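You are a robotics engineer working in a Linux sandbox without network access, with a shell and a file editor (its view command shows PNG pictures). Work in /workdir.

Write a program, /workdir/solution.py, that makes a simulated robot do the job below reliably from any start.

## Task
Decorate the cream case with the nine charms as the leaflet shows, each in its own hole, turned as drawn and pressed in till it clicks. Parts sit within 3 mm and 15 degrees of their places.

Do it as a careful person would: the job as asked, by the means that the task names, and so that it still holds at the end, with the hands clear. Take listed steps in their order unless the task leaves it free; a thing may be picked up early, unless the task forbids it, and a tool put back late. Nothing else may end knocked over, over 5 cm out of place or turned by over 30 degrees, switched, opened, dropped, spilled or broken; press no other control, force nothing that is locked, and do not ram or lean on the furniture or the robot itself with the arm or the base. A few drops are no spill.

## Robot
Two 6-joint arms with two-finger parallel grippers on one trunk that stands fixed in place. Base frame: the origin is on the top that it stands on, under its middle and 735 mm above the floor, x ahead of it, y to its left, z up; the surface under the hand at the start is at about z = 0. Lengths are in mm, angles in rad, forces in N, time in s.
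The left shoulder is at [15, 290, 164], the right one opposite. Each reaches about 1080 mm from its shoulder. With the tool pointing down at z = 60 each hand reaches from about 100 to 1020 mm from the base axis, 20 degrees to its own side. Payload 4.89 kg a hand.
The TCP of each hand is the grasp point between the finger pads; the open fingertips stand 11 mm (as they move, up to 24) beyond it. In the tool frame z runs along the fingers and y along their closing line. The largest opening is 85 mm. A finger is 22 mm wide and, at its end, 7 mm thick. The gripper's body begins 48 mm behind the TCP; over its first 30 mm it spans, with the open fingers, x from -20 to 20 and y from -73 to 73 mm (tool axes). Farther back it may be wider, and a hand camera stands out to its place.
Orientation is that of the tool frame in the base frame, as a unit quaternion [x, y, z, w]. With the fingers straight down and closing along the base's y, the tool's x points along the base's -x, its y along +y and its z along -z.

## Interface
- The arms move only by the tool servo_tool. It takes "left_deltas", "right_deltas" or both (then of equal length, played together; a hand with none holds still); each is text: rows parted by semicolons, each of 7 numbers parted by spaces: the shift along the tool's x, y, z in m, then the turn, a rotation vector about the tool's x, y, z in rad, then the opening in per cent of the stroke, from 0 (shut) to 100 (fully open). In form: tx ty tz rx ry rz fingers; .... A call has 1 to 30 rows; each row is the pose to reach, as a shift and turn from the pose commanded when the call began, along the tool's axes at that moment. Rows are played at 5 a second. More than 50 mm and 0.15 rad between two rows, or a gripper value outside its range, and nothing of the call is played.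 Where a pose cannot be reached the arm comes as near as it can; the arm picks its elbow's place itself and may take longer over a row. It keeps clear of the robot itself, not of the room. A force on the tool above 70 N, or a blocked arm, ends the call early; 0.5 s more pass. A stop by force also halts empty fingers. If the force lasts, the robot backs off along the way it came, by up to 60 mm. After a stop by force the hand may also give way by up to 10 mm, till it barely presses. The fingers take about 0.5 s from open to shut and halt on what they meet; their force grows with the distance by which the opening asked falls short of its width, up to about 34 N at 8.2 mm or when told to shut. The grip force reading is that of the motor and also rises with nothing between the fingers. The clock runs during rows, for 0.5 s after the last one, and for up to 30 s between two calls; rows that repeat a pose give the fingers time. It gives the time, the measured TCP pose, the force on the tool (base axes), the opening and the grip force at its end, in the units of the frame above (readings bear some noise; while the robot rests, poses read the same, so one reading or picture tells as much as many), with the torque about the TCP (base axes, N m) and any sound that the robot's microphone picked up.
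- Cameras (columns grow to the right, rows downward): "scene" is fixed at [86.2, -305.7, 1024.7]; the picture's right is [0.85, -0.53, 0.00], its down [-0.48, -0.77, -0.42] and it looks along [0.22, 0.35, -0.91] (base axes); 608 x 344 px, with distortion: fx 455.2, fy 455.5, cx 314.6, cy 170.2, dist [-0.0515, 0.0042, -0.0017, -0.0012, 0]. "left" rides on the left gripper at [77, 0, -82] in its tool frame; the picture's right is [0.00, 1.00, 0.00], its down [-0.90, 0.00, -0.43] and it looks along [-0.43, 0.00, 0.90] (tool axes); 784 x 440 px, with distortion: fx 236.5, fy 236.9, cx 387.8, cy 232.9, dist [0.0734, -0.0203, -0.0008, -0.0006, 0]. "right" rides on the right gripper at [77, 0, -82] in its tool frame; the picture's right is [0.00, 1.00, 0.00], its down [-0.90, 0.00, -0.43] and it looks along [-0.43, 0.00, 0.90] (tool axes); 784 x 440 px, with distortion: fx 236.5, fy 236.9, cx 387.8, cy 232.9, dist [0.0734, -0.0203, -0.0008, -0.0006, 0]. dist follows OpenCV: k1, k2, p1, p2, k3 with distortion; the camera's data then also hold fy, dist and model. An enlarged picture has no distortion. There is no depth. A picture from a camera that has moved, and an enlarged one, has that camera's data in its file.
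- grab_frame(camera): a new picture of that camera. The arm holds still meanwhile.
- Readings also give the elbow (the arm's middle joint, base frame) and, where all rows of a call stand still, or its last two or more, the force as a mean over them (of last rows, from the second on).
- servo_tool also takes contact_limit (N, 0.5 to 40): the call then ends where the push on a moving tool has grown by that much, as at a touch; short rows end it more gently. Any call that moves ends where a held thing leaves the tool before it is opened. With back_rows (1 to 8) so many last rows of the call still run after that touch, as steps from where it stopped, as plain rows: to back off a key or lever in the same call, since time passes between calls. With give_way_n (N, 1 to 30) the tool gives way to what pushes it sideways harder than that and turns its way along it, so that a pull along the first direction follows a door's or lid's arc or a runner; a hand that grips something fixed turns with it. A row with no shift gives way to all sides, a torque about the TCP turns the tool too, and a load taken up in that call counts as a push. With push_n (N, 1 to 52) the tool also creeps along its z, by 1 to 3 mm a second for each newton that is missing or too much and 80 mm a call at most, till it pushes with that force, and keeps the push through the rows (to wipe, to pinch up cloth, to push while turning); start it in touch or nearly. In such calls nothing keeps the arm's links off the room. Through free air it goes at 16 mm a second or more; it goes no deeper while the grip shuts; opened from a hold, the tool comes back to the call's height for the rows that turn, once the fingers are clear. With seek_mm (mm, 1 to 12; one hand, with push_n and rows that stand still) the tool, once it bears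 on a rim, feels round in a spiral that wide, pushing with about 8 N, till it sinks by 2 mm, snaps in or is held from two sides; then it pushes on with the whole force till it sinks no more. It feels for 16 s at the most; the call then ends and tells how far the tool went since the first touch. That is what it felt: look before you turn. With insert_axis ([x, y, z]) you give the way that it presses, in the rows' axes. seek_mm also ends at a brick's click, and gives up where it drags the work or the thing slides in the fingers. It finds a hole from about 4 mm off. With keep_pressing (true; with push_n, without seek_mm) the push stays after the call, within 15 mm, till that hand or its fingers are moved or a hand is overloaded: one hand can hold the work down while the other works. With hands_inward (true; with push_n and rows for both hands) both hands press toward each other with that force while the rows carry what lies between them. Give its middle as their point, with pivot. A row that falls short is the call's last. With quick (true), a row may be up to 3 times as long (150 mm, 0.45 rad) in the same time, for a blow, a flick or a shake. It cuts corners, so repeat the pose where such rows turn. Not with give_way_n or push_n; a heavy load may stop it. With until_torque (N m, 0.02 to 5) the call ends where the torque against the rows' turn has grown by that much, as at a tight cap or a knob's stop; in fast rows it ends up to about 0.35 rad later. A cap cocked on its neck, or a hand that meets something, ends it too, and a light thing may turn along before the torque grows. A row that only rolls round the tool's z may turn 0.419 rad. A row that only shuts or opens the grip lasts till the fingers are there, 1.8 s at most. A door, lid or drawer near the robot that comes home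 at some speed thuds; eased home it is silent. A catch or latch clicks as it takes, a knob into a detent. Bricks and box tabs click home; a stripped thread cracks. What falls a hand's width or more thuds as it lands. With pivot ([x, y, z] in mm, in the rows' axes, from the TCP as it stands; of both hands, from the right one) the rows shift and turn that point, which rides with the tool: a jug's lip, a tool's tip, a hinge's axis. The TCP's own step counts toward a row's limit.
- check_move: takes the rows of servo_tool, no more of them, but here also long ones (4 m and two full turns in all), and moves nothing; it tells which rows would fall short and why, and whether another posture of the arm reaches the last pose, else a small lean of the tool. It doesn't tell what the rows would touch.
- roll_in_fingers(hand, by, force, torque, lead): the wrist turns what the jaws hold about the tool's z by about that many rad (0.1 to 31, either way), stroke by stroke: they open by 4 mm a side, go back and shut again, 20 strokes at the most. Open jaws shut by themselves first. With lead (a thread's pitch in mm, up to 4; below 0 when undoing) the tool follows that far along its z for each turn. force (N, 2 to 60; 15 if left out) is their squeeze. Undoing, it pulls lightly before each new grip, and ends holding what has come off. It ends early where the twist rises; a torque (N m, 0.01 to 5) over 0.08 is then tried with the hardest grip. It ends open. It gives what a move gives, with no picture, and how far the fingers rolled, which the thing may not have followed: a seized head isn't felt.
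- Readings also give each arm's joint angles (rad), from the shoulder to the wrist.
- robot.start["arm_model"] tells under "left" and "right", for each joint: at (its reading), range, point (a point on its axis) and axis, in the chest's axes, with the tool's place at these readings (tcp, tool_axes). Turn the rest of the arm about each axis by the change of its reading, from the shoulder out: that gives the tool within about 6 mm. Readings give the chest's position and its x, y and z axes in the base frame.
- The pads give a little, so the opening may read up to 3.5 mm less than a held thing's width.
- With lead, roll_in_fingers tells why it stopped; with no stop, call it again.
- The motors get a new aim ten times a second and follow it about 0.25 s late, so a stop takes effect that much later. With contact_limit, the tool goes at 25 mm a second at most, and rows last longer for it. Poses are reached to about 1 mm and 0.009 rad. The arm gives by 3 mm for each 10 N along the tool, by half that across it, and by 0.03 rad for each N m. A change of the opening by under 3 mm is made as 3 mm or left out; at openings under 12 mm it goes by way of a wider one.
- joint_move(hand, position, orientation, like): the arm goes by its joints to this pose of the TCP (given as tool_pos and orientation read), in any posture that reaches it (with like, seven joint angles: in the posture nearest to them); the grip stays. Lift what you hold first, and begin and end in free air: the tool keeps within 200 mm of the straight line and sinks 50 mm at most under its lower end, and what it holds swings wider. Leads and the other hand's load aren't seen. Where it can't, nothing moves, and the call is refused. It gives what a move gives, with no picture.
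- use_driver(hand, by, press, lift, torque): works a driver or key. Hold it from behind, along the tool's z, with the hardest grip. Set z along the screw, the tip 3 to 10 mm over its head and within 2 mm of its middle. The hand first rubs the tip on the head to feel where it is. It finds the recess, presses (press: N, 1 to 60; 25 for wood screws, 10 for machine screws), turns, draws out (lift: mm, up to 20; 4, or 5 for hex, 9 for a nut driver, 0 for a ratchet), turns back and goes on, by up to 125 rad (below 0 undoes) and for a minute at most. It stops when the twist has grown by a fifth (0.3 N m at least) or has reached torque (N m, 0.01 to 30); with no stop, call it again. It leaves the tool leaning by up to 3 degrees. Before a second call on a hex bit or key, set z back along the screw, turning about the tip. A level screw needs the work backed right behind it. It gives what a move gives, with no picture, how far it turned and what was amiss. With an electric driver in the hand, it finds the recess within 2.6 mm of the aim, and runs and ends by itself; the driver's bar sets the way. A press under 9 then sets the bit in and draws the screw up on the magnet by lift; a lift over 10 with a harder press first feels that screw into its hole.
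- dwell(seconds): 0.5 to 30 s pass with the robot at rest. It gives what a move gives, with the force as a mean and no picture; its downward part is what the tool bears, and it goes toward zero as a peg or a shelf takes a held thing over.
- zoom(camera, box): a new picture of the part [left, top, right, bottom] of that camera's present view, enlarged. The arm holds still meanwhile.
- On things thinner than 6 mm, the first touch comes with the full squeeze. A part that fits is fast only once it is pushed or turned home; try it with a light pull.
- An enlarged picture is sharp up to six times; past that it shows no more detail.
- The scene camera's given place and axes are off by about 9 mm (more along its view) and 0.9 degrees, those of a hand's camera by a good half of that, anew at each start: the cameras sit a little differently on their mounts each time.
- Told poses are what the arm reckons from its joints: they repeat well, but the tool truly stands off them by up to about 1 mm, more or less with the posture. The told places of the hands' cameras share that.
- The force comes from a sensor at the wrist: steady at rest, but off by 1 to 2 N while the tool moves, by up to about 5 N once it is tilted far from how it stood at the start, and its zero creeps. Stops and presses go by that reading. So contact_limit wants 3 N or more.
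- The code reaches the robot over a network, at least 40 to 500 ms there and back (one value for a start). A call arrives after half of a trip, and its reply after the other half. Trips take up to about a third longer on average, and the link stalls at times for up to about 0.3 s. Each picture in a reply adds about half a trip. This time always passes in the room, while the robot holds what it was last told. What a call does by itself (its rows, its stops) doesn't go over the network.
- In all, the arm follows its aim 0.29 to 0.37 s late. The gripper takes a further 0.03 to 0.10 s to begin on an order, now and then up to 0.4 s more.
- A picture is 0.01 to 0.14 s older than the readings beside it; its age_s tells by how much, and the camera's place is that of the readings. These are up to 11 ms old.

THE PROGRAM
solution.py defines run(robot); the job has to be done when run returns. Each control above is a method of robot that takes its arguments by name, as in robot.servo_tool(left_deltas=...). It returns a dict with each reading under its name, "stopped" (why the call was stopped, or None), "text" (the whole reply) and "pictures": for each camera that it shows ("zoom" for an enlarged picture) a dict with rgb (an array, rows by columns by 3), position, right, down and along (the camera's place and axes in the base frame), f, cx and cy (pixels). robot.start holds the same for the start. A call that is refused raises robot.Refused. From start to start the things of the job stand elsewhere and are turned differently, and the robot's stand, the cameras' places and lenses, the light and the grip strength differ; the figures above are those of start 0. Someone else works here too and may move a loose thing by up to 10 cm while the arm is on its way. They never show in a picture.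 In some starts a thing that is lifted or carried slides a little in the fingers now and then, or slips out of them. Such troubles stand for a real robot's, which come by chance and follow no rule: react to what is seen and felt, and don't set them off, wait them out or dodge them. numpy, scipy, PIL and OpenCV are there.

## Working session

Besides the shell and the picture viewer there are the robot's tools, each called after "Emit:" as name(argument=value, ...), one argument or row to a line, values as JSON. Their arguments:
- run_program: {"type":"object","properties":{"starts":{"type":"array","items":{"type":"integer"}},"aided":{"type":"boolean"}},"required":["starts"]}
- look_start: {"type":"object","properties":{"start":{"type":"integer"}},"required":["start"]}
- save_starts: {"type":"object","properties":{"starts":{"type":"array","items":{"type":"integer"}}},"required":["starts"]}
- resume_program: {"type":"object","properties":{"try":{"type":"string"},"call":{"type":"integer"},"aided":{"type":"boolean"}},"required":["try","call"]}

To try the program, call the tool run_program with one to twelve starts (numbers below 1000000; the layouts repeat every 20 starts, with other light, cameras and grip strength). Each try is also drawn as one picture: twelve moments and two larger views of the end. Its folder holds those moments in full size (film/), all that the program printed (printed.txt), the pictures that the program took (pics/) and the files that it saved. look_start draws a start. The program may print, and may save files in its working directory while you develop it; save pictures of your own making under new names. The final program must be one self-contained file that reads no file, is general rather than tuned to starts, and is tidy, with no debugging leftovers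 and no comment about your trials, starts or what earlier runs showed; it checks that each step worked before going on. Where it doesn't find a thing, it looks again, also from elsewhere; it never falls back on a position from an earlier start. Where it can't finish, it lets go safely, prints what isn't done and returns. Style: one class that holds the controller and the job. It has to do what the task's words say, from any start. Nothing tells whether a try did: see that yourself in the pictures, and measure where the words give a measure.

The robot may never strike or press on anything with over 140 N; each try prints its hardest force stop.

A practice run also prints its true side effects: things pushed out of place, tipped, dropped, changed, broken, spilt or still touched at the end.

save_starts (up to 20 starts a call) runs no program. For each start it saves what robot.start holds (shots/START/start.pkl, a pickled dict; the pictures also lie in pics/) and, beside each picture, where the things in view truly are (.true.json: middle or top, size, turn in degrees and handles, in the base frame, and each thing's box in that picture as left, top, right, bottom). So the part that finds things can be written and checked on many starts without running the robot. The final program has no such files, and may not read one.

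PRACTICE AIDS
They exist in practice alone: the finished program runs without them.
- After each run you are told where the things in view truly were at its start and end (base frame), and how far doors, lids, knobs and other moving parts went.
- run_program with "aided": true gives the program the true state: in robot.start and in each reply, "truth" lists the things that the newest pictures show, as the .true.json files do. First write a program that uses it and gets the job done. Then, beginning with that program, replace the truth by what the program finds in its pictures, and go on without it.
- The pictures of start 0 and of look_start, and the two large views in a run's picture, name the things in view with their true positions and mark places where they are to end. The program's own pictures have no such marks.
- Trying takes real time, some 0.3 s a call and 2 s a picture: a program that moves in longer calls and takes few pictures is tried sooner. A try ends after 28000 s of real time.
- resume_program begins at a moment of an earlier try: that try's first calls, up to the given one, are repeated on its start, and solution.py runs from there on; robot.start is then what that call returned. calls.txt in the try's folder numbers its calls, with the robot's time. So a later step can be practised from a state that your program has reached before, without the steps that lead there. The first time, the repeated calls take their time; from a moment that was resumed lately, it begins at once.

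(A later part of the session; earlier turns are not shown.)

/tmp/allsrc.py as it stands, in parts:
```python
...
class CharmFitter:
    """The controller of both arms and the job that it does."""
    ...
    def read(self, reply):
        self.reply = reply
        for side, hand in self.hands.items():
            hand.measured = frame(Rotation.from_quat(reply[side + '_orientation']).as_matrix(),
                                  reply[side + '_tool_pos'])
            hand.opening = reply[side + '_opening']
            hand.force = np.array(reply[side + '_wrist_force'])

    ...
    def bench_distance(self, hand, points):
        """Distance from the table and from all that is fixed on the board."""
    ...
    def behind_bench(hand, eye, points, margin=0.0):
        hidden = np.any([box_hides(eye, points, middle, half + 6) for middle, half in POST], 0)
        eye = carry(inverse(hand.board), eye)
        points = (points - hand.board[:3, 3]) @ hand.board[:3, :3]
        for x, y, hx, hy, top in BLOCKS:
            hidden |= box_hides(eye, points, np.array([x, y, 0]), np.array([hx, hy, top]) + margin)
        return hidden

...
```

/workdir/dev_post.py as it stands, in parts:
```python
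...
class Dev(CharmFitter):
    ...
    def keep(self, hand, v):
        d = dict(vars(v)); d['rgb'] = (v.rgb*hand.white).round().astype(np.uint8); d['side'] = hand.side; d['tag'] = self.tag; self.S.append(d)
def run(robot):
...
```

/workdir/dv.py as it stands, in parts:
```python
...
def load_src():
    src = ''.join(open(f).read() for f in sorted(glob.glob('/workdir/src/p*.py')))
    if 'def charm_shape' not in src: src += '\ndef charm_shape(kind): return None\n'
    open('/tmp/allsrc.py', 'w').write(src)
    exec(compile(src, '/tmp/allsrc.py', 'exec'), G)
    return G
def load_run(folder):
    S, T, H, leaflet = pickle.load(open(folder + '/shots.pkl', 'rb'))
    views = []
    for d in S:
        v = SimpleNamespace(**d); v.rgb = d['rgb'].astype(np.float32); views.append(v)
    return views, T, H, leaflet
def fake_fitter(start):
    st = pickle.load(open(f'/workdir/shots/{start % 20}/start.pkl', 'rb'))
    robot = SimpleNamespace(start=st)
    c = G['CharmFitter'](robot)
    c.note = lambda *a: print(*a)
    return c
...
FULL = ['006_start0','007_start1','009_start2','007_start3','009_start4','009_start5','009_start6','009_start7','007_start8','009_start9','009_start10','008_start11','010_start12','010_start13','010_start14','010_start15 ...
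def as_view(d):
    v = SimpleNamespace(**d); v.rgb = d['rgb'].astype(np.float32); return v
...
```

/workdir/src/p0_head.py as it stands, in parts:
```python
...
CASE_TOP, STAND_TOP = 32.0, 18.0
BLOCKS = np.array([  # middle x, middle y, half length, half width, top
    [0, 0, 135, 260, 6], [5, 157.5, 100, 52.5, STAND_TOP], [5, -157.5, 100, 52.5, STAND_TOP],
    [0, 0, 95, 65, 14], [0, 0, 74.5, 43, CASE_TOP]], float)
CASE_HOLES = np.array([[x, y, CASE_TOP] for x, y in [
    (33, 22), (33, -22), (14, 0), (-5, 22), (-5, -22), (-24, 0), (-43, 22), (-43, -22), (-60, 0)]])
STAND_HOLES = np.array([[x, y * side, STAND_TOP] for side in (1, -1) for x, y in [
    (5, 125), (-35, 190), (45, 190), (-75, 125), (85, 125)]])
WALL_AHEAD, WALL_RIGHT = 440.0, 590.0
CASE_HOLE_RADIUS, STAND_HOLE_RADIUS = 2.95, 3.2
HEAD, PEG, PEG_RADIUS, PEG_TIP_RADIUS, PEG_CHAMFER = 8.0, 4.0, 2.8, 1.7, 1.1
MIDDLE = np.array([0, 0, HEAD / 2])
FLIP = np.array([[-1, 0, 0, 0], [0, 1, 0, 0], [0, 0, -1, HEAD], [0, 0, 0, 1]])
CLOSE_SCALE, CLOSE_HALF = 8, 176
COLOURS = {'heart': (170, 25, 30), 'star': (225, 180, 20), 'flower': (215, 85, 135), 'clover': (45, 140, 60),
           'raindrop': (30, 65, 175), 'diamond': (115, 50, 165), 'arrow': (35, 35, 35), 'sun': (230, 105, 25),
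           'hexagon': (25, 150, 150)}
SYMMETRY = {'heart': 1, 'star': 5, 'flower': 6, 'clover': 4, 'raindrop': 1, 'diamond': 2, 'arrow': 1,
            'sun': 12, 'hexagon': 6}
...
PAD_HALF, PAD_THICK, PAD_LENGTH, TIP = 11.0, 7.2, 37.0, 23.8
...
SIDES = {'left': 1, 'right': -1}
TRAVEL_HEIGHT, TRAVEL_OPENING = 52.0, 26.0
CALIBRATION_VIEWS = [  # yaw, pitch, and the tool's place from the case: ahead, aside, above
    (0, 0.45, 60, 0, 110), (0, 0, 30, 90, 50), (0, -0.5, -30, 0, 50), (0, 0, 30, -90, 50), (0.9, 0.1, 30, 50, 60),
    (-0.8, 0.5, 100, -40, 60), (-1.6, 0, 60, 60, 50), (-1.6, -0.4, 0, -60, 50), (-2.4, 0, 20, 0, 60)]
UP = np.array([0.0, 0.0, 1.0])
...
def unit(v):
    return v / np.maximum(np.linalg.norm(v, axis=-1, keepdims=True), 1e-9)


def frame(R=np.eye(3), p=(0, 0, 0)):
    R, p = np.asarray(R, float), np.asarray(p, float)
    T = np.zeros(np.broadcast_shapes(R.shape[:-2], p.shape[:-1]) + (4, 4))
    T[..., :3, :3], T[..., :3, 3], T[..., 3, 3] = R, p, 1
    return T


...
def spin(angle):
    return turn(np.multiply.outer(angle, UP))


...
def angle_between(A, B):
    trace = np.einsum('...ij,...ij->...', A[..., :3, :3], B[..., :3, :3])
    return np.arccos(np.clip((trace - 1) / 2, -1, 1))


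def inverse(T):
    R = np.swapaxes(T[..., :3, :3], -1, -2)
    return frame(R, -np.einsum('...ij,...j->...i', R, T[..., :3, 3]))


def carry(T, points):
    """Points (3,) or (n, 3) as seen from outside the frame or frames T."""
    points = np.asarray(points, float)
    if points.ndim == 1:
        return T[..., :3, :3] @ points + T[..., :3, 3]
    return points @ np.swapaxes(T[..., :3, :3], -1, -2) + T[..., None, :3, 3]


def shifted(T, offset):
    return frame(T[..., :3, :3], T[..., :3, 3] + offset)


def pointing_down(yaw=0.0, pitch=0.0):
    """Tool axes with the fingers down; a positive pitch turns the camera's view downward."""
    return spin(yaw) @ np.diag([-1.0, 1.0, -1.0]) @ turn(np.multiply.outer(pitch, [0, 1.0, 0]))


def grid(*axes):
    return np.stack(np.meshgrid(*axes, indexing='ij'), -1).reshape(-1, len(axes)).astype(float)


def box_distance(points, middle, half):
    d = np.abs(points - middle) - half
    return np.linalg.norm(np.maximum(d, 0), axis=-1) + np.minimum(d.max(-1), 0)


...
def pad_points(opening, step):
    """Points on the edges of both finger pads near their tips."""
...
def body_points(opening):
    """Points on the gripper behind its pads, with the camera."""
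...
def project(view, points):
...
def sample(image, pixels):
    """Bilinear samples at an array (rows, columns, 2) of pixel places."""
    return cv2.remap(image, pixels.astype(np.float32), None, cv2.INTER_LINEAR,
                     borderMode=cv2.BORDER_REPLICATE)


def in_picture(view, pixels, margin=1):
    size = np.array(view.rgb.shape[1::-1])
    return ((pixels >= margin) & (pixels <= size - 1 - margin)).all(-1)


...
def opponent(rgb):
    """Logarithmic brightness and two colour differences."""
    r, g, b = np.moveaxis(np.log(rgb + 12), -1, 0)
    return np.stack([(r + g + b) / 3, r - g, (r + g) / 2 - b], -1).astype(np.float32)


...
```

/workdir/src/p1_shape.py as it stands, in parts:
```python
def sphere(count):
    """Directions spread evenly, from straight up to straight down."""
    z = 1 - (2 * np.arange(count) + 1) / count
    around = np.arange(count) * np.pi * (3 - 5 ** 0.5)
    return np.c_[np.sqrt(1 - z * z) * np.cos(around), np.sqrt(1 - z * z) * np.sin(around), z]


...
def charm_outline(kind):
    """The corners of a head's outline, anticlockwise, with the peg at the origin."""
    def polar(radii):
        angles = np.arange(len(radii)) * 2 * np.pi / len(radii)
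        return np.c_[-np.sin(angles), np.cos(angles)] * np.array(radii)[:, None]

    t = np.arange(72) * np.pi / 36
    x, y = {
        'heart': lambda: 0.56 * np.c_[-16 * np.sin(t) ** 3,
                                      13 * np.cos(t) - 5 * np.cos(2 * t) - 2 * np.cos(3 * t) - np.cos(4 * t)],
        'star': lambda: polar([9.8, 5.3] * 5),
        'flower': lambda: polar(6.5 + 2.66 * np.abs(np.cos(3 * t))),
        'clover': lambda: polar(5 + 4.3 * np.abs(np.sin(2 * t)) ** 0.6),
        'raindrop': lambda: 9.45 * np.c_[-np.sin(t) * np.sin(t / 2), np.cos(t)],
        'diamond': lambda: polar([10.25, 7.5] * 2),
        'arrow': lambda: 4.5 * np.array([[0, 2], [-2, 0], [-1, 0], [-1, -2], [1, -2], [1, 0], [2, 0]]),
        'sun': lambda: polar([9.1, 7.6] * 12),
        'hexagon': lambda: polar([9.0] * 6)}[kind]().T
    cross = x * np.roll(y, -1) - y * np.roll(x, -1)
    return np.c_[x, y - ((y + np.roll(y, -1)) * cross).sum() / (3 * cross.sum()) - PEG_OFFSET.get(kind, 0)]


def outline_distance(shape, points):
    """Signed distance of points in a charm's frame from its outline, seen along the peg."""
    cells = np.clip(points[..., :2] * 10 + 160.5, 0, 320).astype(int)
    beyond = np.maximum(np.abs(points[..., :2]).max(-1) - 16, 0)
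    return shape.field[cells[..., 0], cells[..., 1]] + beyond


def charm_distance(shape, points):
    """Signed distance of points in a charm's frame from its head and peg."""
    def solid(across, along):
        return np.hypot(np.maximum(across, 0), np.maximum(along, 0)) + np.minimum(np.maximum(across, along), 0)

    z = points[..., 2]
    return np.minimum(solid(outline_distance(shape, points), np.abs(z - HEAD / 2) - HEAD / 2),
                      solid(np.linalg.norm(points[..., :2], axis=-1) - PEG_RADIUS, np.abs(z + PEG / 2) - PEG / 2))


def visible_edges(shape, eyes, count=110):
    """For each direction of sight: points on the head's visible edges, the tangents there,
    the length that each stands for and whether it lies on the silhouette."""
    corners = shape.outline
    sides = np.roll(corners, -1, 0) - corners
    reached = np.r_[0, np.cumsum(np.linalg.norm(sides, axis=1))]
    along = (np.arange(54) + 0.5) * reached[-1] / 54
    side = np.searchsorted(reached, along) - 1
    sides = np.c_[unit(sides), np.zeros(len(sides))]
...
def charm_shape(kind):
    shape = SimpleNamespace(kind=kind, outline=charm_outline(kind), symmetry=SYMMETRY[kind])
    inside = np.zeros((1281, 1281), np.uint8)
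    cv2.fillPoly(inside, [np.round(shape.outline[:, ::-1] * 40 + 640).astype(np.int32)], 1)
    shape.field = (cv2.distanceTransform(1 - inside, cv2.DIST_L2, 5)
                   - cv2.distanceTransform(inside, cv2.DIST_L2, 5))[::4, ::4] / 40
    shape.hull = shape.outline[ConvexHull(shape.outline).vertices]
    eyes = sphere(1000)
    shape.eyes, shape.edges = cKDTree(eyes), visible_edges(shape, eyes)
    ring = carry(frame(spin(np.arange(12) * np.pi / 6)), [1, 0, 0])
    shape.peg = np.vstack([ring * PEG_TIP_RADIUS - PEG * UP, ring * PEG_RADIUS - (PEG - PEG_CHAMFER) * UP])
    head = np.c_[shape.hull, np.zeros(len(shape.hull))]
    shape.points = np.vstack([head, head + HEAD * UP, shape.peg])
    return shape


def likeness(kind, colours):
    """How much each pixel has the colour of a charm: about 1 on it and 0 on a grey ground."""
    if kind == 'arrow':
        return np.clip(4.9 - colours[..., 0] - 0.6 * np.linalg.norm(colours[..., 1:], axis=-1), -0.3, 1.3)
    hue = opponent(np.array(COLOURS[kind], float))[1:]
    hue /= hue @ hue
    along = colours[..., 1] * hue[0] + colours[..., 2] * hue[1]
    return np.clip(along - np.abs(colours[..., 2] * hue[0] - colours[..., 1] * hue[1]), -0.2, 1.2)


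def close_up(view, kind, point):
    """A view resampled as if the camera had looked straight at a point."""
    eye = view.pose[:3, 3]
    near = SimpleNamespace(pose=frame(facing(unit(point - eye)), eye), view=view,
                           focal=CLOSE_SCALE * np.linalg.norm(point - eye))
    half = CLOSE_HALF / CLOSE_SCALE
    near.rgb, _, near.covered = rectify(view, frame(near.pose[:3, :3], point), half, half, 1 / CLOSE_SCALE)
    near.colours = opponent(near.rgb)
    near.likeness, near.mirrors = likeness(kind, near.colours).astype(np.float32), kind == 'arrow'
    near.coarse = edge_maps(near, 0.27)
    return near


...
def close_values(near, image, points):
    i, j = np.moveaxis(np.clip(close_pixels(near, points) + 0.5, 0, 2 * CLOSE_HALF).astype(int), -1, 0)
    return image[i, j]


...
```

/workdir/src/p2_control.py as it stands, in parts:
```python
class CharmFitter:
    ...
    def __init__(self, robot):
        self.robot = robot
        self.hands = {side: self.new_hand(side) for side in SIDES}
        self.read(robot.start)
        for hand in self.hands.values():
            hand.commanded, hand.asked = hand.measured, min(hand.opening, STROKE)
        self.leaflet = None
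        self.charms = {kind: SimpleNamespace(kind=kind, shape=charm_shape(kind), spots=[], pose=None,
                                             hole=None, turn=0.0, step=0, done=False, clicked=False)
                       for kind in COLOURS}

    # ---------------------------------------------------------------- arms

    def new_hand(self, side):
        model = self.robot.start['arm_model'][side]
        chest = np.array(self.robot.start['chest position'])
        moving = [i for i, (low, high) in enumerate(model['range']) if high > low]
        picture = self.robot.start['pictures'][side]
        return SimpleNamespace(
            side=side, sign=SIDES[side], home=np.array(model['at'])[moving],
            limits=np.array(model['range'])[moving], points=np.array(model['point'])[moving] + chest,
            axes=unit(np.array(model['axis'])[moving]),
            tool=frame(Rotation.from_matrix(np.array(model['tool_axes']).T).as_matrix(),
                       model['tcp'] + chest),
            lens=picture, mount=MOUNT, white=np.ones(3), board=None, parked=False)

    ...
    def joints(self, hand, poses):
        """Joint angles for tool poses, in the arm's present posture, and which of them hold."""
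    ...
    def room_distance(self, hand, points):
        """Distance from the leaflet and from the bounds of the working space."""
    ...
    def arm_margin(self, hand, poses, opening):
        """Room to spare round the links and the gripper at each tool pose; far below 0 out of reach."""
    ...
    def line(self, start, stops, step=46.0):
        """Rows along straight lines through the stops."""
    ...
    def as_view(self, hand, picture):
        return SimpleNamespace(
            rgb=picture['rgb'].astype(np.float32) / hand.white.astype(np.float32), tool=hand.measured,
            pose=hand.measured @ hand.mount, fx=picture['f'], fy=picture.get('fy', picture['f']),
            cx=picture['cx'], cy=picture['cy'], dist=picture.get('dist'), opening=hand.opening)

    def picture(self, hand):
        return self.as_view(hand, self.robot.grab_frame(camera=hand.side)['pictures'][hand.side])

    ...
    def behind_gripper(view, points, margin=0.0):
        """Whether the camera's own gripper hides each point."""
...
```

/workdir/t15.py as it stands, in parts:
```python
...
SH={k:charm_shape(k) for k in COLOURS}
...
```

```bash
cd /workdir && python - <<'EOF'
s=open('src/p1_shape.py').read()
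for a,b in (("0.56 * np.c_","0.559 * np.c_"),("[9.8, 5.3]","[9.63, 5.21]"),("6.5 + 2.66","6.42 + 2.63"),("5 + 4.3 *","4.96 + 4.27 *"),("9.45 * np","9.39 * np"),("[10.25, 7.5]","[10.15, 7.42]"),("4.5 * np.array","4.44 * np.array"),("[9.1, 7.6]","[9.0, 7.52]"),("[9.0] * 6","[8.81] * 6")):
    assert a in s; s=s.replace(a,b)
s+='''

def peg_evidence(shape, pose, nears, hidden):
    """How well the pictures show the peg's outline wherever this pose would have it in sight."""
    evidence = 0.0
    for near in nears:
        eye = unit(carry(inverse(pose), near.pose[:3, 3]))
        side = unit(np.cross(eye, UP) + [1e-9, 0, 0])
        angles = np.r_[np.zeros(4), np.full(4, np.pi), (np.arange(16) + 0.5) * np.pi / 8][:, None]
        normals = np.cos(angles) * side + np.sin(angles) * np.cross(side, eye)
        radial = unit(normals * [1, 1, 0])
        depth = np.r_[np.tile(np.linspace(0.8, PEG - PEG_CHAMFER, 4), 2), np.zeros(8), np.full(8, PEG - PEG_CHAMFER)]
        points, tips = PEG_RADIUS * radial - depth[:, None] * UP, PEG_TIP_RADIUS * radial - PEG * UP
        points = np.where(np.sum((tips - points) * normals, 1, keepdims=True) > 0, tips, points)
        rays = points[:, None] + np.arange(1, 18)[:, None] * eye
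        shown = ~((outline_distance(shape, rays) < 0.4) & (rays[..., 2] > -0.05) & (rays[..., 2] < HEAD)).any(1)
        points, normals = carry(pose, points), normals @ pose[:3, :3].T
        i, j = (normals @ near.pose[:3, :2]).T
        maps = near.coarse[0, np.round(np.arctan2(j, i) * 12 / np.pi).astype(int) % 24]
        response = [close_values(near, strength, point + np.arange(-3, 4)[:, None] * 0.13 * normal).max()
                    for strength, point, normal in zip(maps, points, normals)]
        evidence += (np.array(response) - 0.22) @ (shown & ~hidden(near.view, points))
    return evidence
'''
open('src/p1_shape.py','w').write(s)
EOF
export OMP_NUM_THREADS=1 OPENBLAS_NUM_THREADS=1; python t15.py | tail -4; cat > t20.py <<'EOF'
from dv import *
globals().update(load_src())
D=pickle.load(open('set.pkl','rb')); R=pickle.load(open('fits.pkl','rb')); SH={k:charm_shape(k) for k in COLOURS}
out=[]; col={}
for e,r in zip(D,R):
    if r['share']<0.7: continue
    k=e['kind']; P=r['pose']; hand=SimpleNamespace(board=e['board'])
    N=[close_up(as_view(d),k,carry(P,MIDDLE)) for d in e['views']]
    hid=lambda v,p: CharmFitter.behind_bench(hand,v.pose[:3,3],p,-0.5)
    a,b=[peg_evidence(SH[k],Q,N,hid) for Q in (P,P@FLIP)]
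    g=[CharmFitter.bench_distance(SimpleNamespace(),hand,carry(Q,SH[k].points)).min() for Q in (P,P@FLIP)]
    out.append((a-b,r['i'],k,e['truth'].get('tilt',0),round(a,1),round(b,1),np.round(g,1)))
    for n in N: col.setdefault(k,[]).append(close_values(n,n.rgb,carry(P,np.array([[4,0,8 if P[2,2]>0 else 0]])))[0])
for o in sorted(out,key=lambda o:o[0])[:22]: print(*o[1:])
print('gap',np.percentile([o[6][0] for o in out],[0,2,10,50,90,98,100]))
for k,c in col.items():
    c=np.array(c); o=opponent(c); print(k,np.median(c,0).round(),'hue',np.percentile(np.degrees(np.arctan2(o[:,2],o[:,1])),[3,50,97]).round(),'sat',np.percentile(np.hypot(o[:,1],o[:,2]),[3,15,50]).round(2))
EOF
python t20.py
```

```text
36 4 heart 3 tilt 30 blob 0.00 off 9.5 score -33 share 0.06 [-4.7  6.5  2.3] 44.9 -66.6
96 11 flower 3 tilt 90 blob 0.00 off 4.3 score 76 share 0.86 [-0.2  0.3 -0.1] 0.3 55.3
111 12 hexagon 3 tilt 90 blob 0.00 off 8.0 score -28 share 0.24 [ 1.8 -2.  -5.9] 0.7 -8.6
172 share [0.78 0.87 0.93 0.97] pos [-0.03  0.07 -0.36] [0.44 0.33 0.66] tilt [0.7 1.8 3.5] yaw [ 0.3  0.7 18.1]
149 star 30 0.0 -5.6 [0.5 0.5]
136 arrow 40 0.3 -5.3 [0.2 0.2]
169 clover 55 0.0 -5.9 [0.5 0.5]
158 star 0 0.0 -7.3 [-1.  3.]
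15 arrow 0 0.0 -7.3 [0.4 3.9]
109 star 24 0.3 -7.7 [0.1 0.5]
78 arrow 0 0.0 -8.0 [-0.1  1.4]
116 hexagon 0 0.0 -8.0 [-0.   3.9]
107 arrow 0 -0.2 -8.2 [-0.2  3.4]
156 arrow 0 0.0 -8.0 [-0.1  3.5]
104 flower 49 0.7 -7.4 [0.5 0.5]
23 arrow 0 0.0 -8.2 [0.1 3.9]
73 star 30 0.6 -7.9 [0.4 0.9]
120 diamond 0 0.0 -8.5 [-0.4  3.5]
145 arrow 0 0.0 -8.6 [-0.   3.9]
100 arrow 0 0.0 -8.6 [0.2 4.2]
47 flower 53 -1.8 -10.8 [0.  1.6]
41 arrow 0 0.0 -9.1 [0.3 4.1]
170 raindrop 0 0.0 -9.2 [0. 4.]
42 sun 0 0.0 -9.2 [0.1 4.1]
95 star 30 0.4 -8.9 [0.6 1.2]
28 star 30 0.6 -8.7 [0.3 0.8]
gap [-3.9 -0.5 -0.2  0.3  0.7  1.   1.4]
heart [144.  37.  38.] hue [21. 25. 33.] sat [0.41 0.89 1.27]
star [194. 160.  31.] hue [67. 82. 85.] sat [0.16 0.73 1.48]
flower [176.  96. 127.] hue [-15.   5.  26.] sat [0.15 0.43 0.61]
clover [ 48. 126.  63.] hue [117. 165. 172.] sat [0.11 0.42 0.85]
raindrop [ 37.  71. 155.] hue [-122. -117.  -59.] sat [0.05 0.51 1.02]
diamond [114.  66. 152.] hue [-64. -48. -37.] sat [0.26 0.44 0.72]
arrow [43. 44. 41.] hue [-172.   49.  172.] sat [0.02 0.03 0.07]
sun [205. 111.  43.] hue [42. 61. 71.] sat [0.08 0.71 1.31]
hexagon [ 38. 138. 136.] hue [-159. -153. -149.] sat [0.3  0.62 1.19]
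```

```bash
cd /workdir && python - <<'EOF'
s=open('src/p0_head.py').read()
a=s.index("COLOURS = {"); b=s.index("SYMMETRY")
s=s[:a]+'''COLOURS = {'heart': (150, 32, 34), 'star': (200, 162, 27), 'flower': (180, 90, 124), 'clover': (44, 128, 60),
           'raindrop': (34, 69, 158), 'diamond': (112, 60, 155), 'arrow': (40, 40, 40), 'sun': (210, 108, 38),
           'hexagon': (34, 138, 136)}
'''+s[b:]
open('src/p0_head.py','w').write(s)
s=open('src/p2_control.py').read()
s=s.replace(" white=np.ones(3),","").replace("rgb=picture['rgb'].astype(np.float32) / hand.white.astype(np.float32), tool=hand.measured,\n            pose=","rgb=picture['rgb'].astype(np.float32), tool=hand.measured,\n            pose=")
open('src/p2_control.py','w').write(s)
for f in ('dev_collect.py','dev_post.py'):
    s=open(f).read().replace("(v.rgb*hand.white)","v.rgb"); open(f,'w').write(s)
s=open('src/p1_shape.py').read()
s=s.replace('''def close_up(''','''def blob_strength(kind, colours, seen):
    """How much each 2 mm cell of the bench looks like the middle of this charm."""
    if kind == 'arrow':
        look = np.clip(5.2 - colours[..., 0] - 1.2 * np.linalg.norm(colours[..., 1:], axis=-1), -1, 2)
    else:
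        own = complex(*opponent(np.array(COLOURS[kind], float))[1:])
        ratio = (colours[..., 1] + 1j * colours[..., 2]) / own
        least = 0.45 if kind == 'sun' else 0.2
        look = (np.exp(-(np.angle(ratio) / 0.3) ** 2) * np.clip((np.abs(ratio) - least) / 0.45, 0, 1)
                * np.clip(3.2 - 1.5 * np.abs(ratio), 0, 1))
    look, weight = [cv2.GaussianBlur(np.float32(image), (0, 0), 1.6) for image in (look * seen, seen)]
    look /= weight + 0.01
    ring = [np.roll(np.where(weight > 0.3, look, 1), (round(8 * np.cos(a)), round(8 * np.sin(a))), (0, 1))
            for a in np.arange(8) * np.pi / 4]
    return np.maximum(look - np.sort(ring, 0)[5], 0)


def close_up(''')
open('src/p1_shape.py','w').write(s)
EOF
cat > src/p4_find.py <<'EOF'

    # ---------------------------------------------------------------- finding charms

    def list_spots(self, views):
        """From (hand, picture) pairs, note for each charm where it may lie, the likeliest place first."""
        xs, ys = np.arange(-290, 300, 2.0), np.arange(-470, 471, 2.0)
        cells = grid(xs, ys, [7]).reshape(len(xs), len(ys), 3)
        for x, y, hx, hy, top in BLOCKS:
            cells[(np.abs(cells[..., 0] - x) < hx) & (np.abs(cells[..., 1] - y) < hy), 2] = top + 7
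        totals, count = dict.fromkeys(self.charms, 0), 0
        for hand, view in views:
            points, eye = carry(hand.board, cells), view.pose[:3, 3]
            pixels = project(view, points)
            seen = in_picture(view, pixels, 4) & (unit(eye - points)[..., 2] > 0.6)
            near = points[seen]
            seen[seen] = ~(self.behind_gripper(view, near, 7) | self.behind_bench(hand, eye, near)) & np.all(
                [self.room_distance(hand, near + share * (eye - near)) > 2 for share in (0, 0.1, 0.2, 0.4)], 0)
            colours = opponent(sample(view.rgb, pixels))
            colours[..., 1:] -= np.median(colours[seen], 0)[1:]
            count = count + seen
            for kind in totals:
                totals[kind] = totals[kind] + cv2.dilate(blob_strength(kind, colours, seen), np.ones((3, 3))) * seen
        for kind, total in totals.items():
            strength = cv2.GaussianBlur(total / (count + 0.4), (0, 0), 1.2)
            peaks = (strength == cv2.dilate(strength, np.ones((17, 17)))) & (strength > 0.08)
            order = np.argsort(-strength[peaks])[:4]
            self.charms[kind].spots = list(zip(strength[peaks][order], cells[peaks][order]))
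EOF
cat > t21.py <<'EOF'
from dv import *
globals().update(load_src())
CAL=pickle.load(open('cal.pkl','rb')); c=fake_fitter(0); errs=[]; top={k:[] for k in COLOURS}; sec={k:[] for k in COLOURS}
for n,r in enumerate(FULL):
    if n==10: continue
    views,T,H,lf=load_run('runs/'+r); c.leaflet=lf
    for s,h in c.hands.items(): h.mount,h.board=CAL[n][s]
    V=[(c.hands[v.side],v) for v in views if v.tag=='survey']
    for h,v in V: v.pose=v.tool@h.mount
    t=time.time(); c.list_spots(V); t=time.time()-t
    for name,tt in T.items():
        if not name.endswith(' charm'): continue
        k=name.split()[1]; sp=c.charms[k].spots
        d=[np.linalg.norm(carry(h.board,p)-tt['centre']) for s,p in sp]
        if not d or d[0]>8: print(n,k,tt['centre'],tt.get('tilt'),[(round(s,2),carry(h.board,p).round().tolist()) for s,p in sp])
        else: errs.append(d[0]); top[k].append(sp[0][0]); sec[k].append(sp[1][0] if len(sp)>1 else 0)
print(np.percentile(errs,[50,90,100]),t)
for k in COLOURS: print(k,np.percentile(top[k],[0,10,50]).round(2),np.percentile(sec[k],[50,90,100]).round(2))
EOF
python t21.py
```

```text
3 raindrop [491.0, -49.0, 6.0] 90 []
6 arrow [271.0, -225.0, 12.0] 0 [(np.float64(0.34), [393.0, 2.0, 38.0]), (np.float64(0.33), [93.0, 384.0, 6.0]), (np.float64(0.33), [75.0, 346.0, 6.0]), (np.float64(0.31), [427.0, 16.0, 20.0])]
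7 arrow [231.0, -219.0, 6.0] 0 [(np.float64(0.49), [92.0, 383.0, 6.0]), (np.float64(0.42), [230.0, -223.0, 6.0]), (np.float64(0.37), [92.0, -391.0, 6.0]), (np.float64(0.31), [188.0, 193.0, 12.0])]
8 sun [264.0, 233.0, 12.0] 0 [(np.float64(0.2), [143.0, -142.0, 7.0]), (np.float64(0.16), [265.0, 234.0, 13.0])]
12 arrow [244.0, -176.0, 12.0] 0 [(np.float64(0.41), [94.0, 383.0, 5.0]), (np.float64(0.35), [246.0, -167.0, 11.0]), (np.float64(0.31), [8.0, 421.0, 5.0]), (np.float64(0.3), [188.0, -101.0, 11.0])]
12 hexagon [183.0, 208.0, 14.0] 90 [(np.float64(0.32), [172.0, 153.0, 11.0]), (np.float64(0.26), [178.0, 209.0, 11.0])]
[2.30935579 4.5005564  7.03949227] 1.0993943214416504
heart [0.35 0.46 0.69] [0.   0.02 0.09]
star [0.44 0.54 0.67] [0.09 0.21 0.26]
flower [0.57 0.67 0.75] [0.1  0.13 0.13]
clover [0.19 0.46 0.74] [0. 0. 0.]
raindrop [0.39 0.47 0.61] [0.   0.   0.08]
diamond [0.48 0.52 0.66] [0. 0. 0.]
arrow [0.37 0.49 0.63] [0.39 0.45 0.48]
sun [0.22 0.24 0.41] [0.15 0.18 0.2 ]
hexagon [0.59 0.6  0.67] [0. 0. 0.]
```

```bash
cd /workdir && python - <<'EOF'
s=open('src/p1_shape.py').read()
a=s.index("    shape.hull = shape.outline["); b=s.index("def likeness(")
s=s[:a]+'''    hull = np.float32(shape.outline[ConvexHull(shape.outline).vertices])
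    shape.hull = cv2.approxPolyDP(hull, 0.06, True)[:, 0].astype(float)
    eyes = sphere(1000)
    shape.eyes, shape.edges = cKDTree(eyes), visible_edges(shape, eyes)
    ring = carry(frame(spin(np.arange(12) * np.pi / 6)), [1, 0, 0])
    shape.peg = np.vstack([ring * PEG_TIP_RADIUS - PEG * UP, ring * PEG_RADIUS - (PEG - PEG_CHAMFER) * UP])
    rim = along_outline(shape.hull, 2.5)
    shape.points = np.vstack([rim, rim + MIDDLE, rim + HEAD * UP, shape.peg])
    shape.grasps = np.concatenate([*rim_grasps(shape), peg_grasps()]).view(np.recarray)
    shape.grasps.way = np.cumsum(np.r_[0, angle_between(shape.grasps.tool[1:], shape.grasps.tool[:-1]) > 0.01])
    return shape


def along_outline(corners, step):
    """The corners of a polygon and points between them, at height 0."""
    points = np.vstack([np.linspace(a, b, int(np.linalg.norm(b - a) / step) + 1, endpoint=False)
                        for a, b in zip(corners, np.roll(corners, -1, 0))])
    return np.c_[points, np.zeros(len(points))]


def grasp_table(tools, widths, merits):
    """Grasps: the tool's pose in the charm's frame, the opening, how good it is, and a number
    shared by those that differ only by a shift."""
    table = np.recarray(len(tools), [('tool', float, (4, 4)), ('width', float), ('merit', float), ('way', int)])
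    table.tool, table.width, table.merit, table.way = tools, widths, merits, 0
    return table


def rim_grasps(shape):
    """Grasps across the head, for each closing direction, with the fingers at any slant to the peg."""
    rim = along_outline(shape.outline, 0.3)
    sides = np.roll(shape.hull, -1, 0) - shape.hull
    flats = np.arctan2(sides[:, 1], sides[:, 0])[np.linalg.norm(sides, axis=1) > 4]
    yaws = []
    for yaw in (*flats, *np.radians(np.arange(0, 180, 10))):
        if all(abs(np.sin(yaw - other)) > 0.08 for other in yaws):
            yaws.append(yaw)
    slant, aside, depth = grid(np.radians(np.arange(-180, 180, 10)), [0, 3, -3, 5.5, -5.5, 7.5, -7.5, 9, -9],
                               [-0.5, 0.5, 1.5, 2.5, 4, 5.5, 7.5]).T
    for yaw in (*yaws, *np.add(yaws, np.pi)):
        axes = pointing_down(yaw)
        across, along, _ = (rim @ axes).T
        width = np.ptp(along)
        touches = across[along > along.max() - 0.15], across[along < along.min() + 0.15]
        low, high = max(touch.min() for touch in touches), min(touch.max() for touch in touches)
        middle = (low + high) / 2
        lines = [touch[touch * sign >= min((touch * sign).max(), middle * sign + 1.5)] * sign
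                 for touch in touches for sign in (1, -1)]
        lines = np.array([line.min() for line in lines]) * [1, -1, 1, -1] - middle
        nearby = [np.ptp(rim @ pointing_down(yaw + change)[:, 1]) for change in (0.12, -0.12)]
        insecure = 10 * max(low - high, 0) / width + 0.7 * (min(nearby) < width - 0.03)
        R = pointing_down(np.full(len(slant), yaw), slant)
        contact = np.c_[aside, np.zeros(len(R)), TIP - depth]
        on_pad = (grid(lines, [0], np.linspace(-3.75, 3.75, 16)) @ axes.T) @ R + contact[:, None]
        covered = (np.abs(on_pad[..., 0]) < PAD_HALF - 1) & (on_pad[..., 2] < TIP)
        covered = covered.reshape(len(R), 4, 16).sum(2).min(1) / 2
        slanted = on_pad[..., 2].reshape(len(R), 4, 16).mean(2).max(1)
        centre = axes @ [middle, (along.max() + along.min()) / 2, 0] + MIDDLE
        merit = 0.8 * np.minimum(covered, 5.5) + 0.4 * np.minimum(TIP - slanted, 1.5) - insecure - 0.06 * np.abs(aside)
        yield grasp_table(frame(R, centre - (R @ contact[..., None])[..., 0]), width, merit)[covered >= 2.5]


def peg_grasps():
    """Grasps on the face and the peg's tip, good only for moving a charm that lies on its side."""
    side, yaw, aside, depth = grid([1, -1], np.radians(np.arange(0, 360, 15)), [0, 4, -4, 7, -7], [2.5, 4]).T
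    R = spin(yaw) @ turn(side[:, None] * [np.pi / 2, 0, 0])
    contact = np.c_[aside, np.zeros(len(R)), TIP - depth]
    return grasp_table(frame(R, (HEAD - PEG) / 2 * UP - (R @ contact[..., None])[..., 0]), HEAD + PEG,
                       2.5 + 0.2 * depth - 0.06 * np.abs(aside))


'''+s[b:]
a=s.index("def charm_distance("); b=s.index("def visible_edges(")
s=s[:a]+s[b:]
open('src/p1_shape.py','w').write(s)
s=open('src/p0_head.py').read()
a=s.index("STAND_HOLES = "); b=s.index("WALL_AHEAD")
s=s[:a]+'''STAND_SPOTS = np.array([[x, y * side, STAND_TOP] for side in (1, -1) for x, y in [
    (5, 165), (45, 150), (-35, 150), (78, 168), (-68, 168)]])
'''+s[b:]
s=s.replace("CASE_HOLE_RADIUS, STAND_HOLE_RADIUS = 2.95, 3.2","CASE_HOLE_RADIUS = 2.95")
s=s.replace("TRAVEL_HEIGHT, TRAVEL_OPENING = 52.0, 26.0\n","TRAVEL_HEIGHT, TRAVEL_OPENING = 52.0, 26.0\nPICK_GAP, RELEASE_GAP, APPROACH = 2.4, 1.9, 20.0\n")
open('src/p0_head.py','w').write(s)
EOF
cat > src/p5_plan.py <<'EOF'

    # ---------------------------------------------------------------- planning

    def seats(self, hand, charm):
        """The poses, alike by the head's symmetry, in which a charm sits in its hole as drawn."""
        turns = charm.turn - np.pi / 2 + np.arange(charm.shape.symmetry) * 2 * np.pi / charm.shape.symmetry
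        return hand.board @ frame(spin(turns), CASE_HOLES[charm.hole])

    def other_charms(self, hand, charm):
        """Points on all charms but one; a ball stands for one whose pose is not known."""
        clouds = [np.zeros((0, 3))]
        for each in self.charms.values():
            if each is not charm and each.pose is not None:
                clouds.append(carry(each.pose, each.shape.points))
            elif each is not charm and each.spots:
                clouds.append(each.spots[0] + 13 * sphere(90))
        return carry(hand.board, np.vstack(clouds))

    def clearance(self, hand, charm, tools, widths, gap):
        """How near the gripper comes to the bench and other charms while its fingers move by a gap."""
        others = self.other_charms(hand, charm)
        others = others[cKDTree(tools[:, :3, 3] + TIP * tools[:, :3, 2]).query(others)[0] < 45]
        pad, body = pad_points(0, 2.8), body_points(2 * (9 + gap))
        outward = np.sign(pad[:, 1:2] + np.repeat([[1e-6], [-1e-6]], len(pad) // 2, 0)) * [0, 1, 0]
        pad = pad * [1, 1 + gap / PAD_THICK, 1]
        results = []
        for part in np.array_split(np.arange(len(tools)), len(tools) // 1000 + 1):
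            T, inner = tools[part], widths[part, None, None] / 2
            distance = np.minimum(self.bench_distance(hand, carry(T, pad + inner * outward)).min(1),
                                  self.bench_distance(hand, carry(T, body)).min(1) - 2.5)
            local = carry(inverse(T), others)
            local[..., 1] = np.abs(local[..., 1]) - inner[..., 0] - gap / 2
            for middle, half in (([0, PAD_THICK / 2, TIP - 30], [PAD_HALF, (PAD_THICK + gap) / 2, 30]),
                                 ([0, 10, TIP - 36], [7.5, 3.5 + gap / 2, 30])):
                distance = np.minimum(distance, box_distance(local, np.array(middle), half).min(1, initial=9))
            results.append(distance)
        return np.concatenate(results)

    def hole_options(self, hand, charm, grasps, least):
        """Rows of merit, grasp and seat for putting a charm straight into its hole."""
        lowest = carry(grasps.tool, grid([-PAD_HALF, PAD_HALF], [0], [TIP]))[..., 2].min(1)
        slant = np.arccos(np.clip(-grasps.tool[:, 2, 2], -1, 1))
        merit = grasps.merit - 6 * slant ** 2
        usable = np.flatnonzero((slant < 0.9) & (lowest > least))
        seats = self.seats(hand, charm)
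        usable = usable[np.argsort(-merit[usable])[:6000 // len(seats)]]
        if not len(usable):
            return np.zeros((0, 3))
        grasp, seat = grid(usable, np.arange(len(seats))).astype(int).T
        room = self.clearance(hand, charm, seats[seat] @ grasps.tool[grasp], grasps.width[grasp], RELEASE_GAP)
        return np.c_[merit[grasp] + 2 * np.minimum(room, 2), grasp, seat][room > least]

    def stand_options(self, charm, grasps):
        """Rows of merit, grasp and tool pitch for laying a charm on a stand, nearer to face up."""
        options = []
        for pitch in np.radians(np.arange(-60, 41, 10)):
            axes = pointing_down(0, pitch)
            up = grasps.tool[:, :3, :3] @ axes[2]
            tilt = np.degrees(np.arccos(np.clip(up[:, 2], -1, 1)))
            height = np.sum(up * grasps.tool[:, :3, 3], 1) - (up @ charm.shape.points.T).min(1)
            room = height + (pad_points(0, 22) @ axes[2]).min()
            gain = np.select([tilt < 42, np.abs(tilt - 90) < 13, tilt > 165],
                             [-3.5 - tilt / 40, -9 - np.abs(tilt - 90) / 10, -15], -np.inf)
            merit = grasps.merit + gain + 2 * np.minimum(room, 2) - 1.5 * pitch ** 2 - 2 * charm.layings
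            options.append(np.c_[merit, np.arange(len(grasps)), np.full(len(grasps), pitch)][(room > 1) & (gain > -99)])
        return np.vstack(options)

    def stand_pose(self, hand, charm, grasp, pitch):
        """A tool pose in reach that lays the held charm on a free part of a stand, or None."""
        spots = carry(hand.board, STAND_SPOTS)
        spots = spots[cKDTree(self.other_charms(hand, charm)).query(spots)[0] > 30]
        spot, yaw = grid(np.arange(len(spots)), np.arange(12) * np.pi / 6).T
        tools = frame(pointing_down(yaw, np.full(len(yaw), pitch)))
        points = carry(tools @ inverse(grasp.tool), charm.shape.points)
        tools[:, :3, 3] = spots[spot.astype(int)] - np.c_[points[..., :2].mean(1), points[..., 2].min(1)]
        usable = self.clearance(hand, charm, tools, np.full(len(tools), grasp.width), PICK_GAP) > 0.8
        margin = np.minimum(self.arm_margin(hand, tools, TRAVEL_OPENING), 40)
        q = self.joints(hand, tools)[0]
        merit = (margin / 20 + 2 * np.sin(q[:, 4]) - 0.3 * np.abs(q[:, 5]) - np.abs(q[:, 2] - 1.8)
                 + hand.sign * tools[:, 1, 3] / 100 + self.chance.uniform(0, 0.3 * charm.tries, len(tools)))
        usable &= margin > 5
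        return tools[np.where(usable, merit, -np.inf).argmax()] if usable.any() else None

    def placings(self, hand, charm, grasps, least):
        """Ways to put a charm down from these grasps, the best first: grasp, tool pose, into its hole."""
        into_hole, onto_stand = self.hole_options(hand, charm, grasps, least), self.stand_options(charm, grasps)
        options, seats, tried = np.vstack([into_hole, onto_stand]), self.seats(hand, charm), set()
        for row in np.argsort(-options[:, 0]):
            grasp, final, choice = grasps[int(options[row, 1])], row < len(into_hole), options[row, 2]
            if (grasp.way, final, choice) in tried:
                continue
            tried.add((grasp.way, final, choice))
            tool = seats[int(choice)] @ grasp.tool if final else self.stand_pose(hand, charm, grasp, choice)
            if tool is not None and self.arm_margin(hand, np.array([tool, shifted(tool, 25 * UP)]), 24).min() > 0:
                yield grasp, tool, final
            if len(tried) > 150:
                return

    def pickings(self, hand, charm, least):
        """The grasps with which a hand can take a charm as it lies, rated also for that."""
        grasps, pose = charm.shape.grasps, hand.board @ charm.pose
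        grasps = grasps[grasps.tool[:, :3, 2] @ pose[2, :3] < -0.48]
        tools = pose @ grasps.tool
        _, first, way = np.unique(grasps.way, return_index=True, return_inverse=True)
        margin = np.minimum(self.arm_margin(hand, tools[first], 24),
                            self.arm_margin(hand, tools[first] @ frame(p=-APPROACH * UP), 24))[way]
        lowest = carry(tools, grid([-PAD_HALF, PAD_HALF], [-14, 14], [TIP]))
        usable = (margin > 0) & (self.bench_distance(hand, lowest).min(1) > -1)
        grasps, tools, margin = grasps[usable], tools[usable], margin[usable]
        if len(grasps):
            room = self.clearance(hand, charm, tools, grasps.width, PICK_GAP)
            grasps.merit += (2 * np.minimum(room, 2) + 0.15 * np.minimum(room, 5) + 0.04 * np.minimum(margin, 25)
                             - 1.2 * np.arccos(np.clip(-tools[:, 2, 2], -1, 1)) ** 2
                             + self.chance.uniform(0, 0.25 * charm.tries, len(first))[way[usable]])
            grasps = grasps[room > least]
        return grasps
EOF
python - <<'EOF'
s=open('/workdir/src/p2_control.py').read()
a=s.index("        self.charms = {"); b=s.index("    # ---------------------------------------------------------------- arms")
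s=s[:a]+'''        self.chance = np.random.default_rng(0)
        self.charms = {kind: SimpleNamespace(kind=kind, shape=charm_shape(kind), spots=[], pose=None, hole=None,
                                             turn=0.0, step=0, tries=0, layings=0, done=False)
                       for kind in COLOURS}

'''+s[b:]
open('/workdir/src/p2_control.py','w').write(s)
s=open('/workdir/src/p0_head.py').read()
s=s.replace('''    """Points (3,) or (n, 3) as seen from outside the frame or frames T."""''','''    """A point or rows of points as seen from outside the frame or frames T."""''')
open('/workdir/src/p0_head.py','w').write(s)
EOF
cat >> dv.py <<'EOF'
ORDER = ['flower','star','heart','diamond','raindrop','clover','hexagon','sun','arrow']
HOLE = dict(heart=0,star=1,flower=2,clover=3,raindrop=4,diamond=5,arrow=6,sun=7,hexagon=8)
EOF
cat > t22.py <<'EOF'
from dv import *
globals().update(load_src())
from multiprocessing import Pool
D=pickle.load(open('set.pkl','rb')); R=pickle.load(open('fits.pkl','rb')); CAL=pickle.load(open('cal.pkl','rb'))
t=time.time(); c=fake_fitter(0); print('init',time.time()-t,{k:len(ch.shape.grasps) for k,ch in c.charms.items()})
def job(n):
    out=[]
    c.leaflet=pickle.load(open('runs/'+FULL[n]+'/shots.pkl','rb'))[3]
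    for s,h in c.hands.items(): h.mount,h.board=CAL[n][s]
    for k,ch in c.charms.items(): ch.pose=None; ch.hole=HOLE[k]
    side={}
    for e,r in zip(D,R):
        if e['start']==n and r['share']>0.7: c.charms[e['kind']].pose=inverse(e['board'])@r['pose']; side[e['kind']]=e['side']
    for k in ORDER:
        ch=c.charms[k]
        if ch.pose is not None:
            h=c.hands[side[k]]; t=time.time(); g=c.pickings(h,ch,0.8)
            p=next(c.placings(h,ch,g,0.8),None) if len(g) else None
            tilt=np.degrees(np.arccos(ch.pose[2,2]))
            if p is None: out.append((1,f'{n} {k} tilt {tilt:.0f} at {ch.pose[:3,3].round()} NO PLAN {len(g)}'))
            else:
                gr,tool,final=p; pick=h.board@ch.pose@gr.tool
                rp=c.clearance(h,ch,pick[None],np.array([gr.width]),PICK_GAP)[0]; rq=c.clearance(h,ch,tool[None],np.array([gr.width]),RELEASE_GAP)[0]
                base=ch.shape.grasps.merit[np.abs(ch.shape.grasps.tool-gr.tool).sum((1,2)).argmin()]
                lean=np.degrees(np.arccos(-pick[2,2])); l2=np.degrees(np.arccos(-tool[2,2])); t2=np.degrees(np.arccos((tool@inverse(gr.tool))[2,2].clip(-1,1)))
                out.append((not final or base<3.3 or rp<1.5 or rq<1.3 or l2>25,f'{n} {k} tilt {tilt:.0f} {"HOLE" if final else "stand %.0f"%t2} w {gr.width:.1f} grip {base:.1f} room {rp:.1f}/{rq:.1f} lean {lean:.0f}/{l2:.0f} {time.time()-t:.1f}s'))
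        ch.pose=inverse(c.hands['left'].board)@c.seats(c.hands['left'],ch)[0]
    return out
with Pool(2) as p: res=sum(p.map(job,range(20)),[])
print(len(res)); print(*[s for f,s in res if f],sep='\n'); print('--'); print(*[s for f,s in res if not f][:9],sep='\n')
EOF
export OMP_NUM_THREADS=1 OPENBLAS_NUM_THREADS=1; time python t22.py
```

```text
init 4.019605398178101 {'heart': 61628, 'star': 57544, 'flower': 64040, 'clover': 61296, 'raindrop': 63972, 'diamond': 52296, 'arrow': 65444, 'sun': 88560, 'hexagon': 62688}
173
0 heart tilt 29 HOLE w 17.9 grip 2.1 room 2.9/2.3 lean 9/20 0.2s
0 raindrop tilt 90 stand 40 w 18.2 grip 2.4 room 0.9/2.0 lean 8/50 0.1s
0 arrow tilt 50 HOLE w 18.3 grip 0.7 room 1.9/1.7 lean 22/30 0.1s
1 heart tilt 30 HOLE w 17.9 grip 2.8 room 2.1/1.9 lean 10/20 0.1s
2 flower tilt 179 stand 180 w 16.3 grip 5.0 room 2.7/2.5 lean 1/0 0.2s
2 sun tilt 179 stand 100 w 18.0 grip 3.0 room 1.8/2.2 lean 61/20 0.3s
3 star tilt 29 HOLE w 18.2 grip 1.8 room 2.8/1.9 lean 9/20 0.2s
3 heart tilt 30 HOLE w 17.9 grip 3.0 room 2.5/1.6 lean 20/10 0.2s
3 raindrop tilt 89 stand 90 w 12.0 grip 2.9 room 1.0/2.5 lean 2/0 0.1s
3 arrow tilt 179 stand 100 w 17.8 grip 3.0 room 2.9/2.1 lean 61/20 0.2s
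4 diamond tilt 90 at [-105.  190.   13.] NO PLAN 0
4 raindrop tilt 37 HOLE w 15.4 grip -0.7 room 2.2/2.4 lean 13/30 0.1s
5 flower tilt 54 stand 10 w 18.1 grip 3.8 room 2.8/4.3 lean 14/30 0.2s
5 heart tilt 90 stand 90 w 12.0 grip 2.6 room 1.7/4.1 lean 11/0 0.1s
6 flower tilt 53 stand 30 w 16.3 grip 4.5 room 3.0/2.8 lean 10/30 0.2s
6 heart tilt 29 HOLE w 17.3 grip 1.0 room 2.2/2.6 lean 10/30 0.1s
6 raindrop tilt 0 HOLE w 14.5 grip 2.6 room 2.2/2.4 lean 0/0 0.4s
7 heart tilt 30 HOLE w 15.6 grip 1.7 room 0.9/1.6 lean 23/10 0.1s
7 clover tilt 31 stand 10 w 15.6 grip 3.9 room 2.0/4.3 lean 9/30 0.2s
8 heart tilt 29 HOLE w 17.3 grip 2.2 room 1.7/1.3 lean 29/0 0.1s
8 hexagon tilt 90 stand 30 w 17.6 grip 3.8 room 3.6/2.1 lean 50/10 0.1s
8 arrow tilt 1 stand 0 w 17.8 grip 3.8 room 5.9/6.5 lean 1/0 0.2s
9 flower tilt 1 HOLE w 18.1 grip 3.3 room 6.1/1.9 lean 21/20 0.2s
9 heart tilt 30 HOLE w 17.9 grip 3.0 room 2.0/1.6 lean 20/10 0.2s
9 raindrop tilt 1 HOLE w 18.6 grip 2.5 room 3.0/2.3 lean 19/20 0.3s
9 clover tilt 89 stand 90 w 15.6 grip 4.1 room 3.3/2.6 lean 31/30 0.1s
11 flower tilt 90 stand 40 w 18.1 grip 4.0 room 3.3/3.0 lean 40/10 0.1s
11 heart tilt 28 HOLE w 17.3 grip 2.2 room 2.0/1.5 lean 28/0 0.2s
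12 flower tilt 49 HOLE w 18.1 grip 2.9 room 2.0/3.5 lean 49/0 0.2s
12 heart tilt 9 HOLE w 16.7 grip 1.5 room 2.5/1.5 lean 9/0 0.1s
12 diamond tilt 92 stand 90 w 12.0 grip 2.6 room 2.2/6.3 lean 25/0 0.1s
12 raindrop tilt 1 HOLE w 14.5 grip 4.4 room 5.0/1.0 lean 9/10 0.2s
12 clover tilt 179 stand 180 w 15.6 grip 5.0 room 3.1/2.5 lean 1/0 0.2s
12 sun tilt 180 stand 100 w 18.0 grip 3.0 room 2.3/2.2 lean 60/20 0.2s
13 heart tilt 31 HOLE w 16.8 grip 0.1 room 1.1/3.8 lean 26/20 0.2s
13 raindrop tilt 90 stand 40 w 18.6 grip 3.3 room 2.2/3.4 lean 10/50 0.1s
13 clover tilt 0 HOLE w 15.6 grip 2.2 room 6.6/2.3 lean 20/20 0.6s
13 sun tilt 179 stand 100 w 18.0 grip 3.0 room 2.4/2.2 lean 61/20 0.3s
14 star tilt 91 stand 40 w 18.0 grip 2.3 room 2.1/2.8 lean 23/30 0.1s
14 heart tilt 30 HOLE w 17.9 grip 2.8 room 2.8/1.9 lean 10/20 0.2s
14 arrow tilt 91 stand 40 w 15.9 grip 4.8 room 3.6/3.3 lean 21/30 0.1s
15 heart tilt 89 at [  84. -217.   13.] NO PLAN 0
15 arrow tilt 39 HOLE w 17.8 grip 3.8 room 5.1/1.7 lean 9/30 0.2s
16 star tilt 40 HOLE w 18.3 grip 1.9 room 3.1/2.3 lean 20/20 0.2s
16 heart tilt 30 HOLE w 17.9 grip 3.0 room 2.0/1.6 lean 20/10 0.2s
16 clover tilt 179 stand 100 w 18.4 grip 2.0 room 1.8/1.5 lean 60/20 0.2s
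16 arrow tilt 1 HOLE w 17.8 grip 3.3 room 5.7/1.6 lean 9/10 0.3s
17 flower tilt 1 HOLE w 18.1 grip 3.3 room 6.3/1.9 lean 20/20 0.2s
17 star tilt 30 stand 40 w 18.3 grip 2.4 room 1.7/7.9 lean 40/30 0.1s
17 heart tilt 90 at [ 114. -180.   15.] NO PLAN 0
17 arrow tilt 3 HOLE w 15.9 grip 3.2 room 4.1/1.6 lean 13/10 0.3s
18 heart tilt 31 HOLE w 17.9 grip 1.8 room 2.1/2.6 lean 21/10 0.2s
19 flower tilt 90 stand 30 w 18.1 grip 3.8 room 4.3/2.1 lean 50/10 0.1s
19 heart tilt 29 stand 0 w 17.9 grip 3.8 room 2.2/3.3 lean 19/10 0.3s
19 clover tilt 56 stand 30 w 17.5 grip 2.6 room 2.4/3.9 lean 16/30 0.2s
--
0 flower tilt 1 HOLE w 16.4 grip 5.0 room 6.3/2.5 lean 1/nan 0.3s
0 star tilt 1 HOLE w 17.4 grip 5.0 room 5.8/2.5 lean 1/0 0.6s
0 diamond tilt 2 HOLE w 12.0 grip 5.0 room 5.9/2.5 lean 2/0 0.7s
0 clover tilt 42 HOLE w 18.1 grip 3.6 room 2.0/2.5 lean 42/0 0.4s
0 hexagon tilt 1 HOLE w 15.3 grip 5.0 room 6.1/2.5 lean 1/0 0.5s
0 sun tilt 2 HOLE w 17.4 grip 4.8 room 5.7/2.5 lean 2/0 0.8s
1 flower tilt 1 HOLE w 16.3 grip 5.0 room 6.9/2.5 lean 1/0 0.3s
1 star tilt 0 HOLE w 17.4 grip 5.0 room 5.6/2.5 lean 0/0 0.5s
1 diamond tilt 1 HOLE w 12.0 grip 5.0 room 6.4/2.5 lean 1/0 0.3s/workdir/t22.py:25: RuntimeWarning: invalid value encountered in arccos
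  lean=np.degrees(np.arccos(-pick[2,2])); l2=np.degrees(np.arccos(-tool[2,2])); t2=np.degrees(np.arccos((tool@inverse(gr.tool))[2,2].clip(-1,1)))
/workdir/t22.py:25: RuntimeWarning: invalid value encountered in arccos
  lean=np.degrees(np.arccos(-pick[2,2])); l2=np.degrees(np.arccos(-tool[2,2])); t2=np.degrees(np.arccos((tool@inverse(gr.tool))[2,2].clip(-1,1)))

real	0m43.411s
user	1m11.222s
sys	0m2.512s
```

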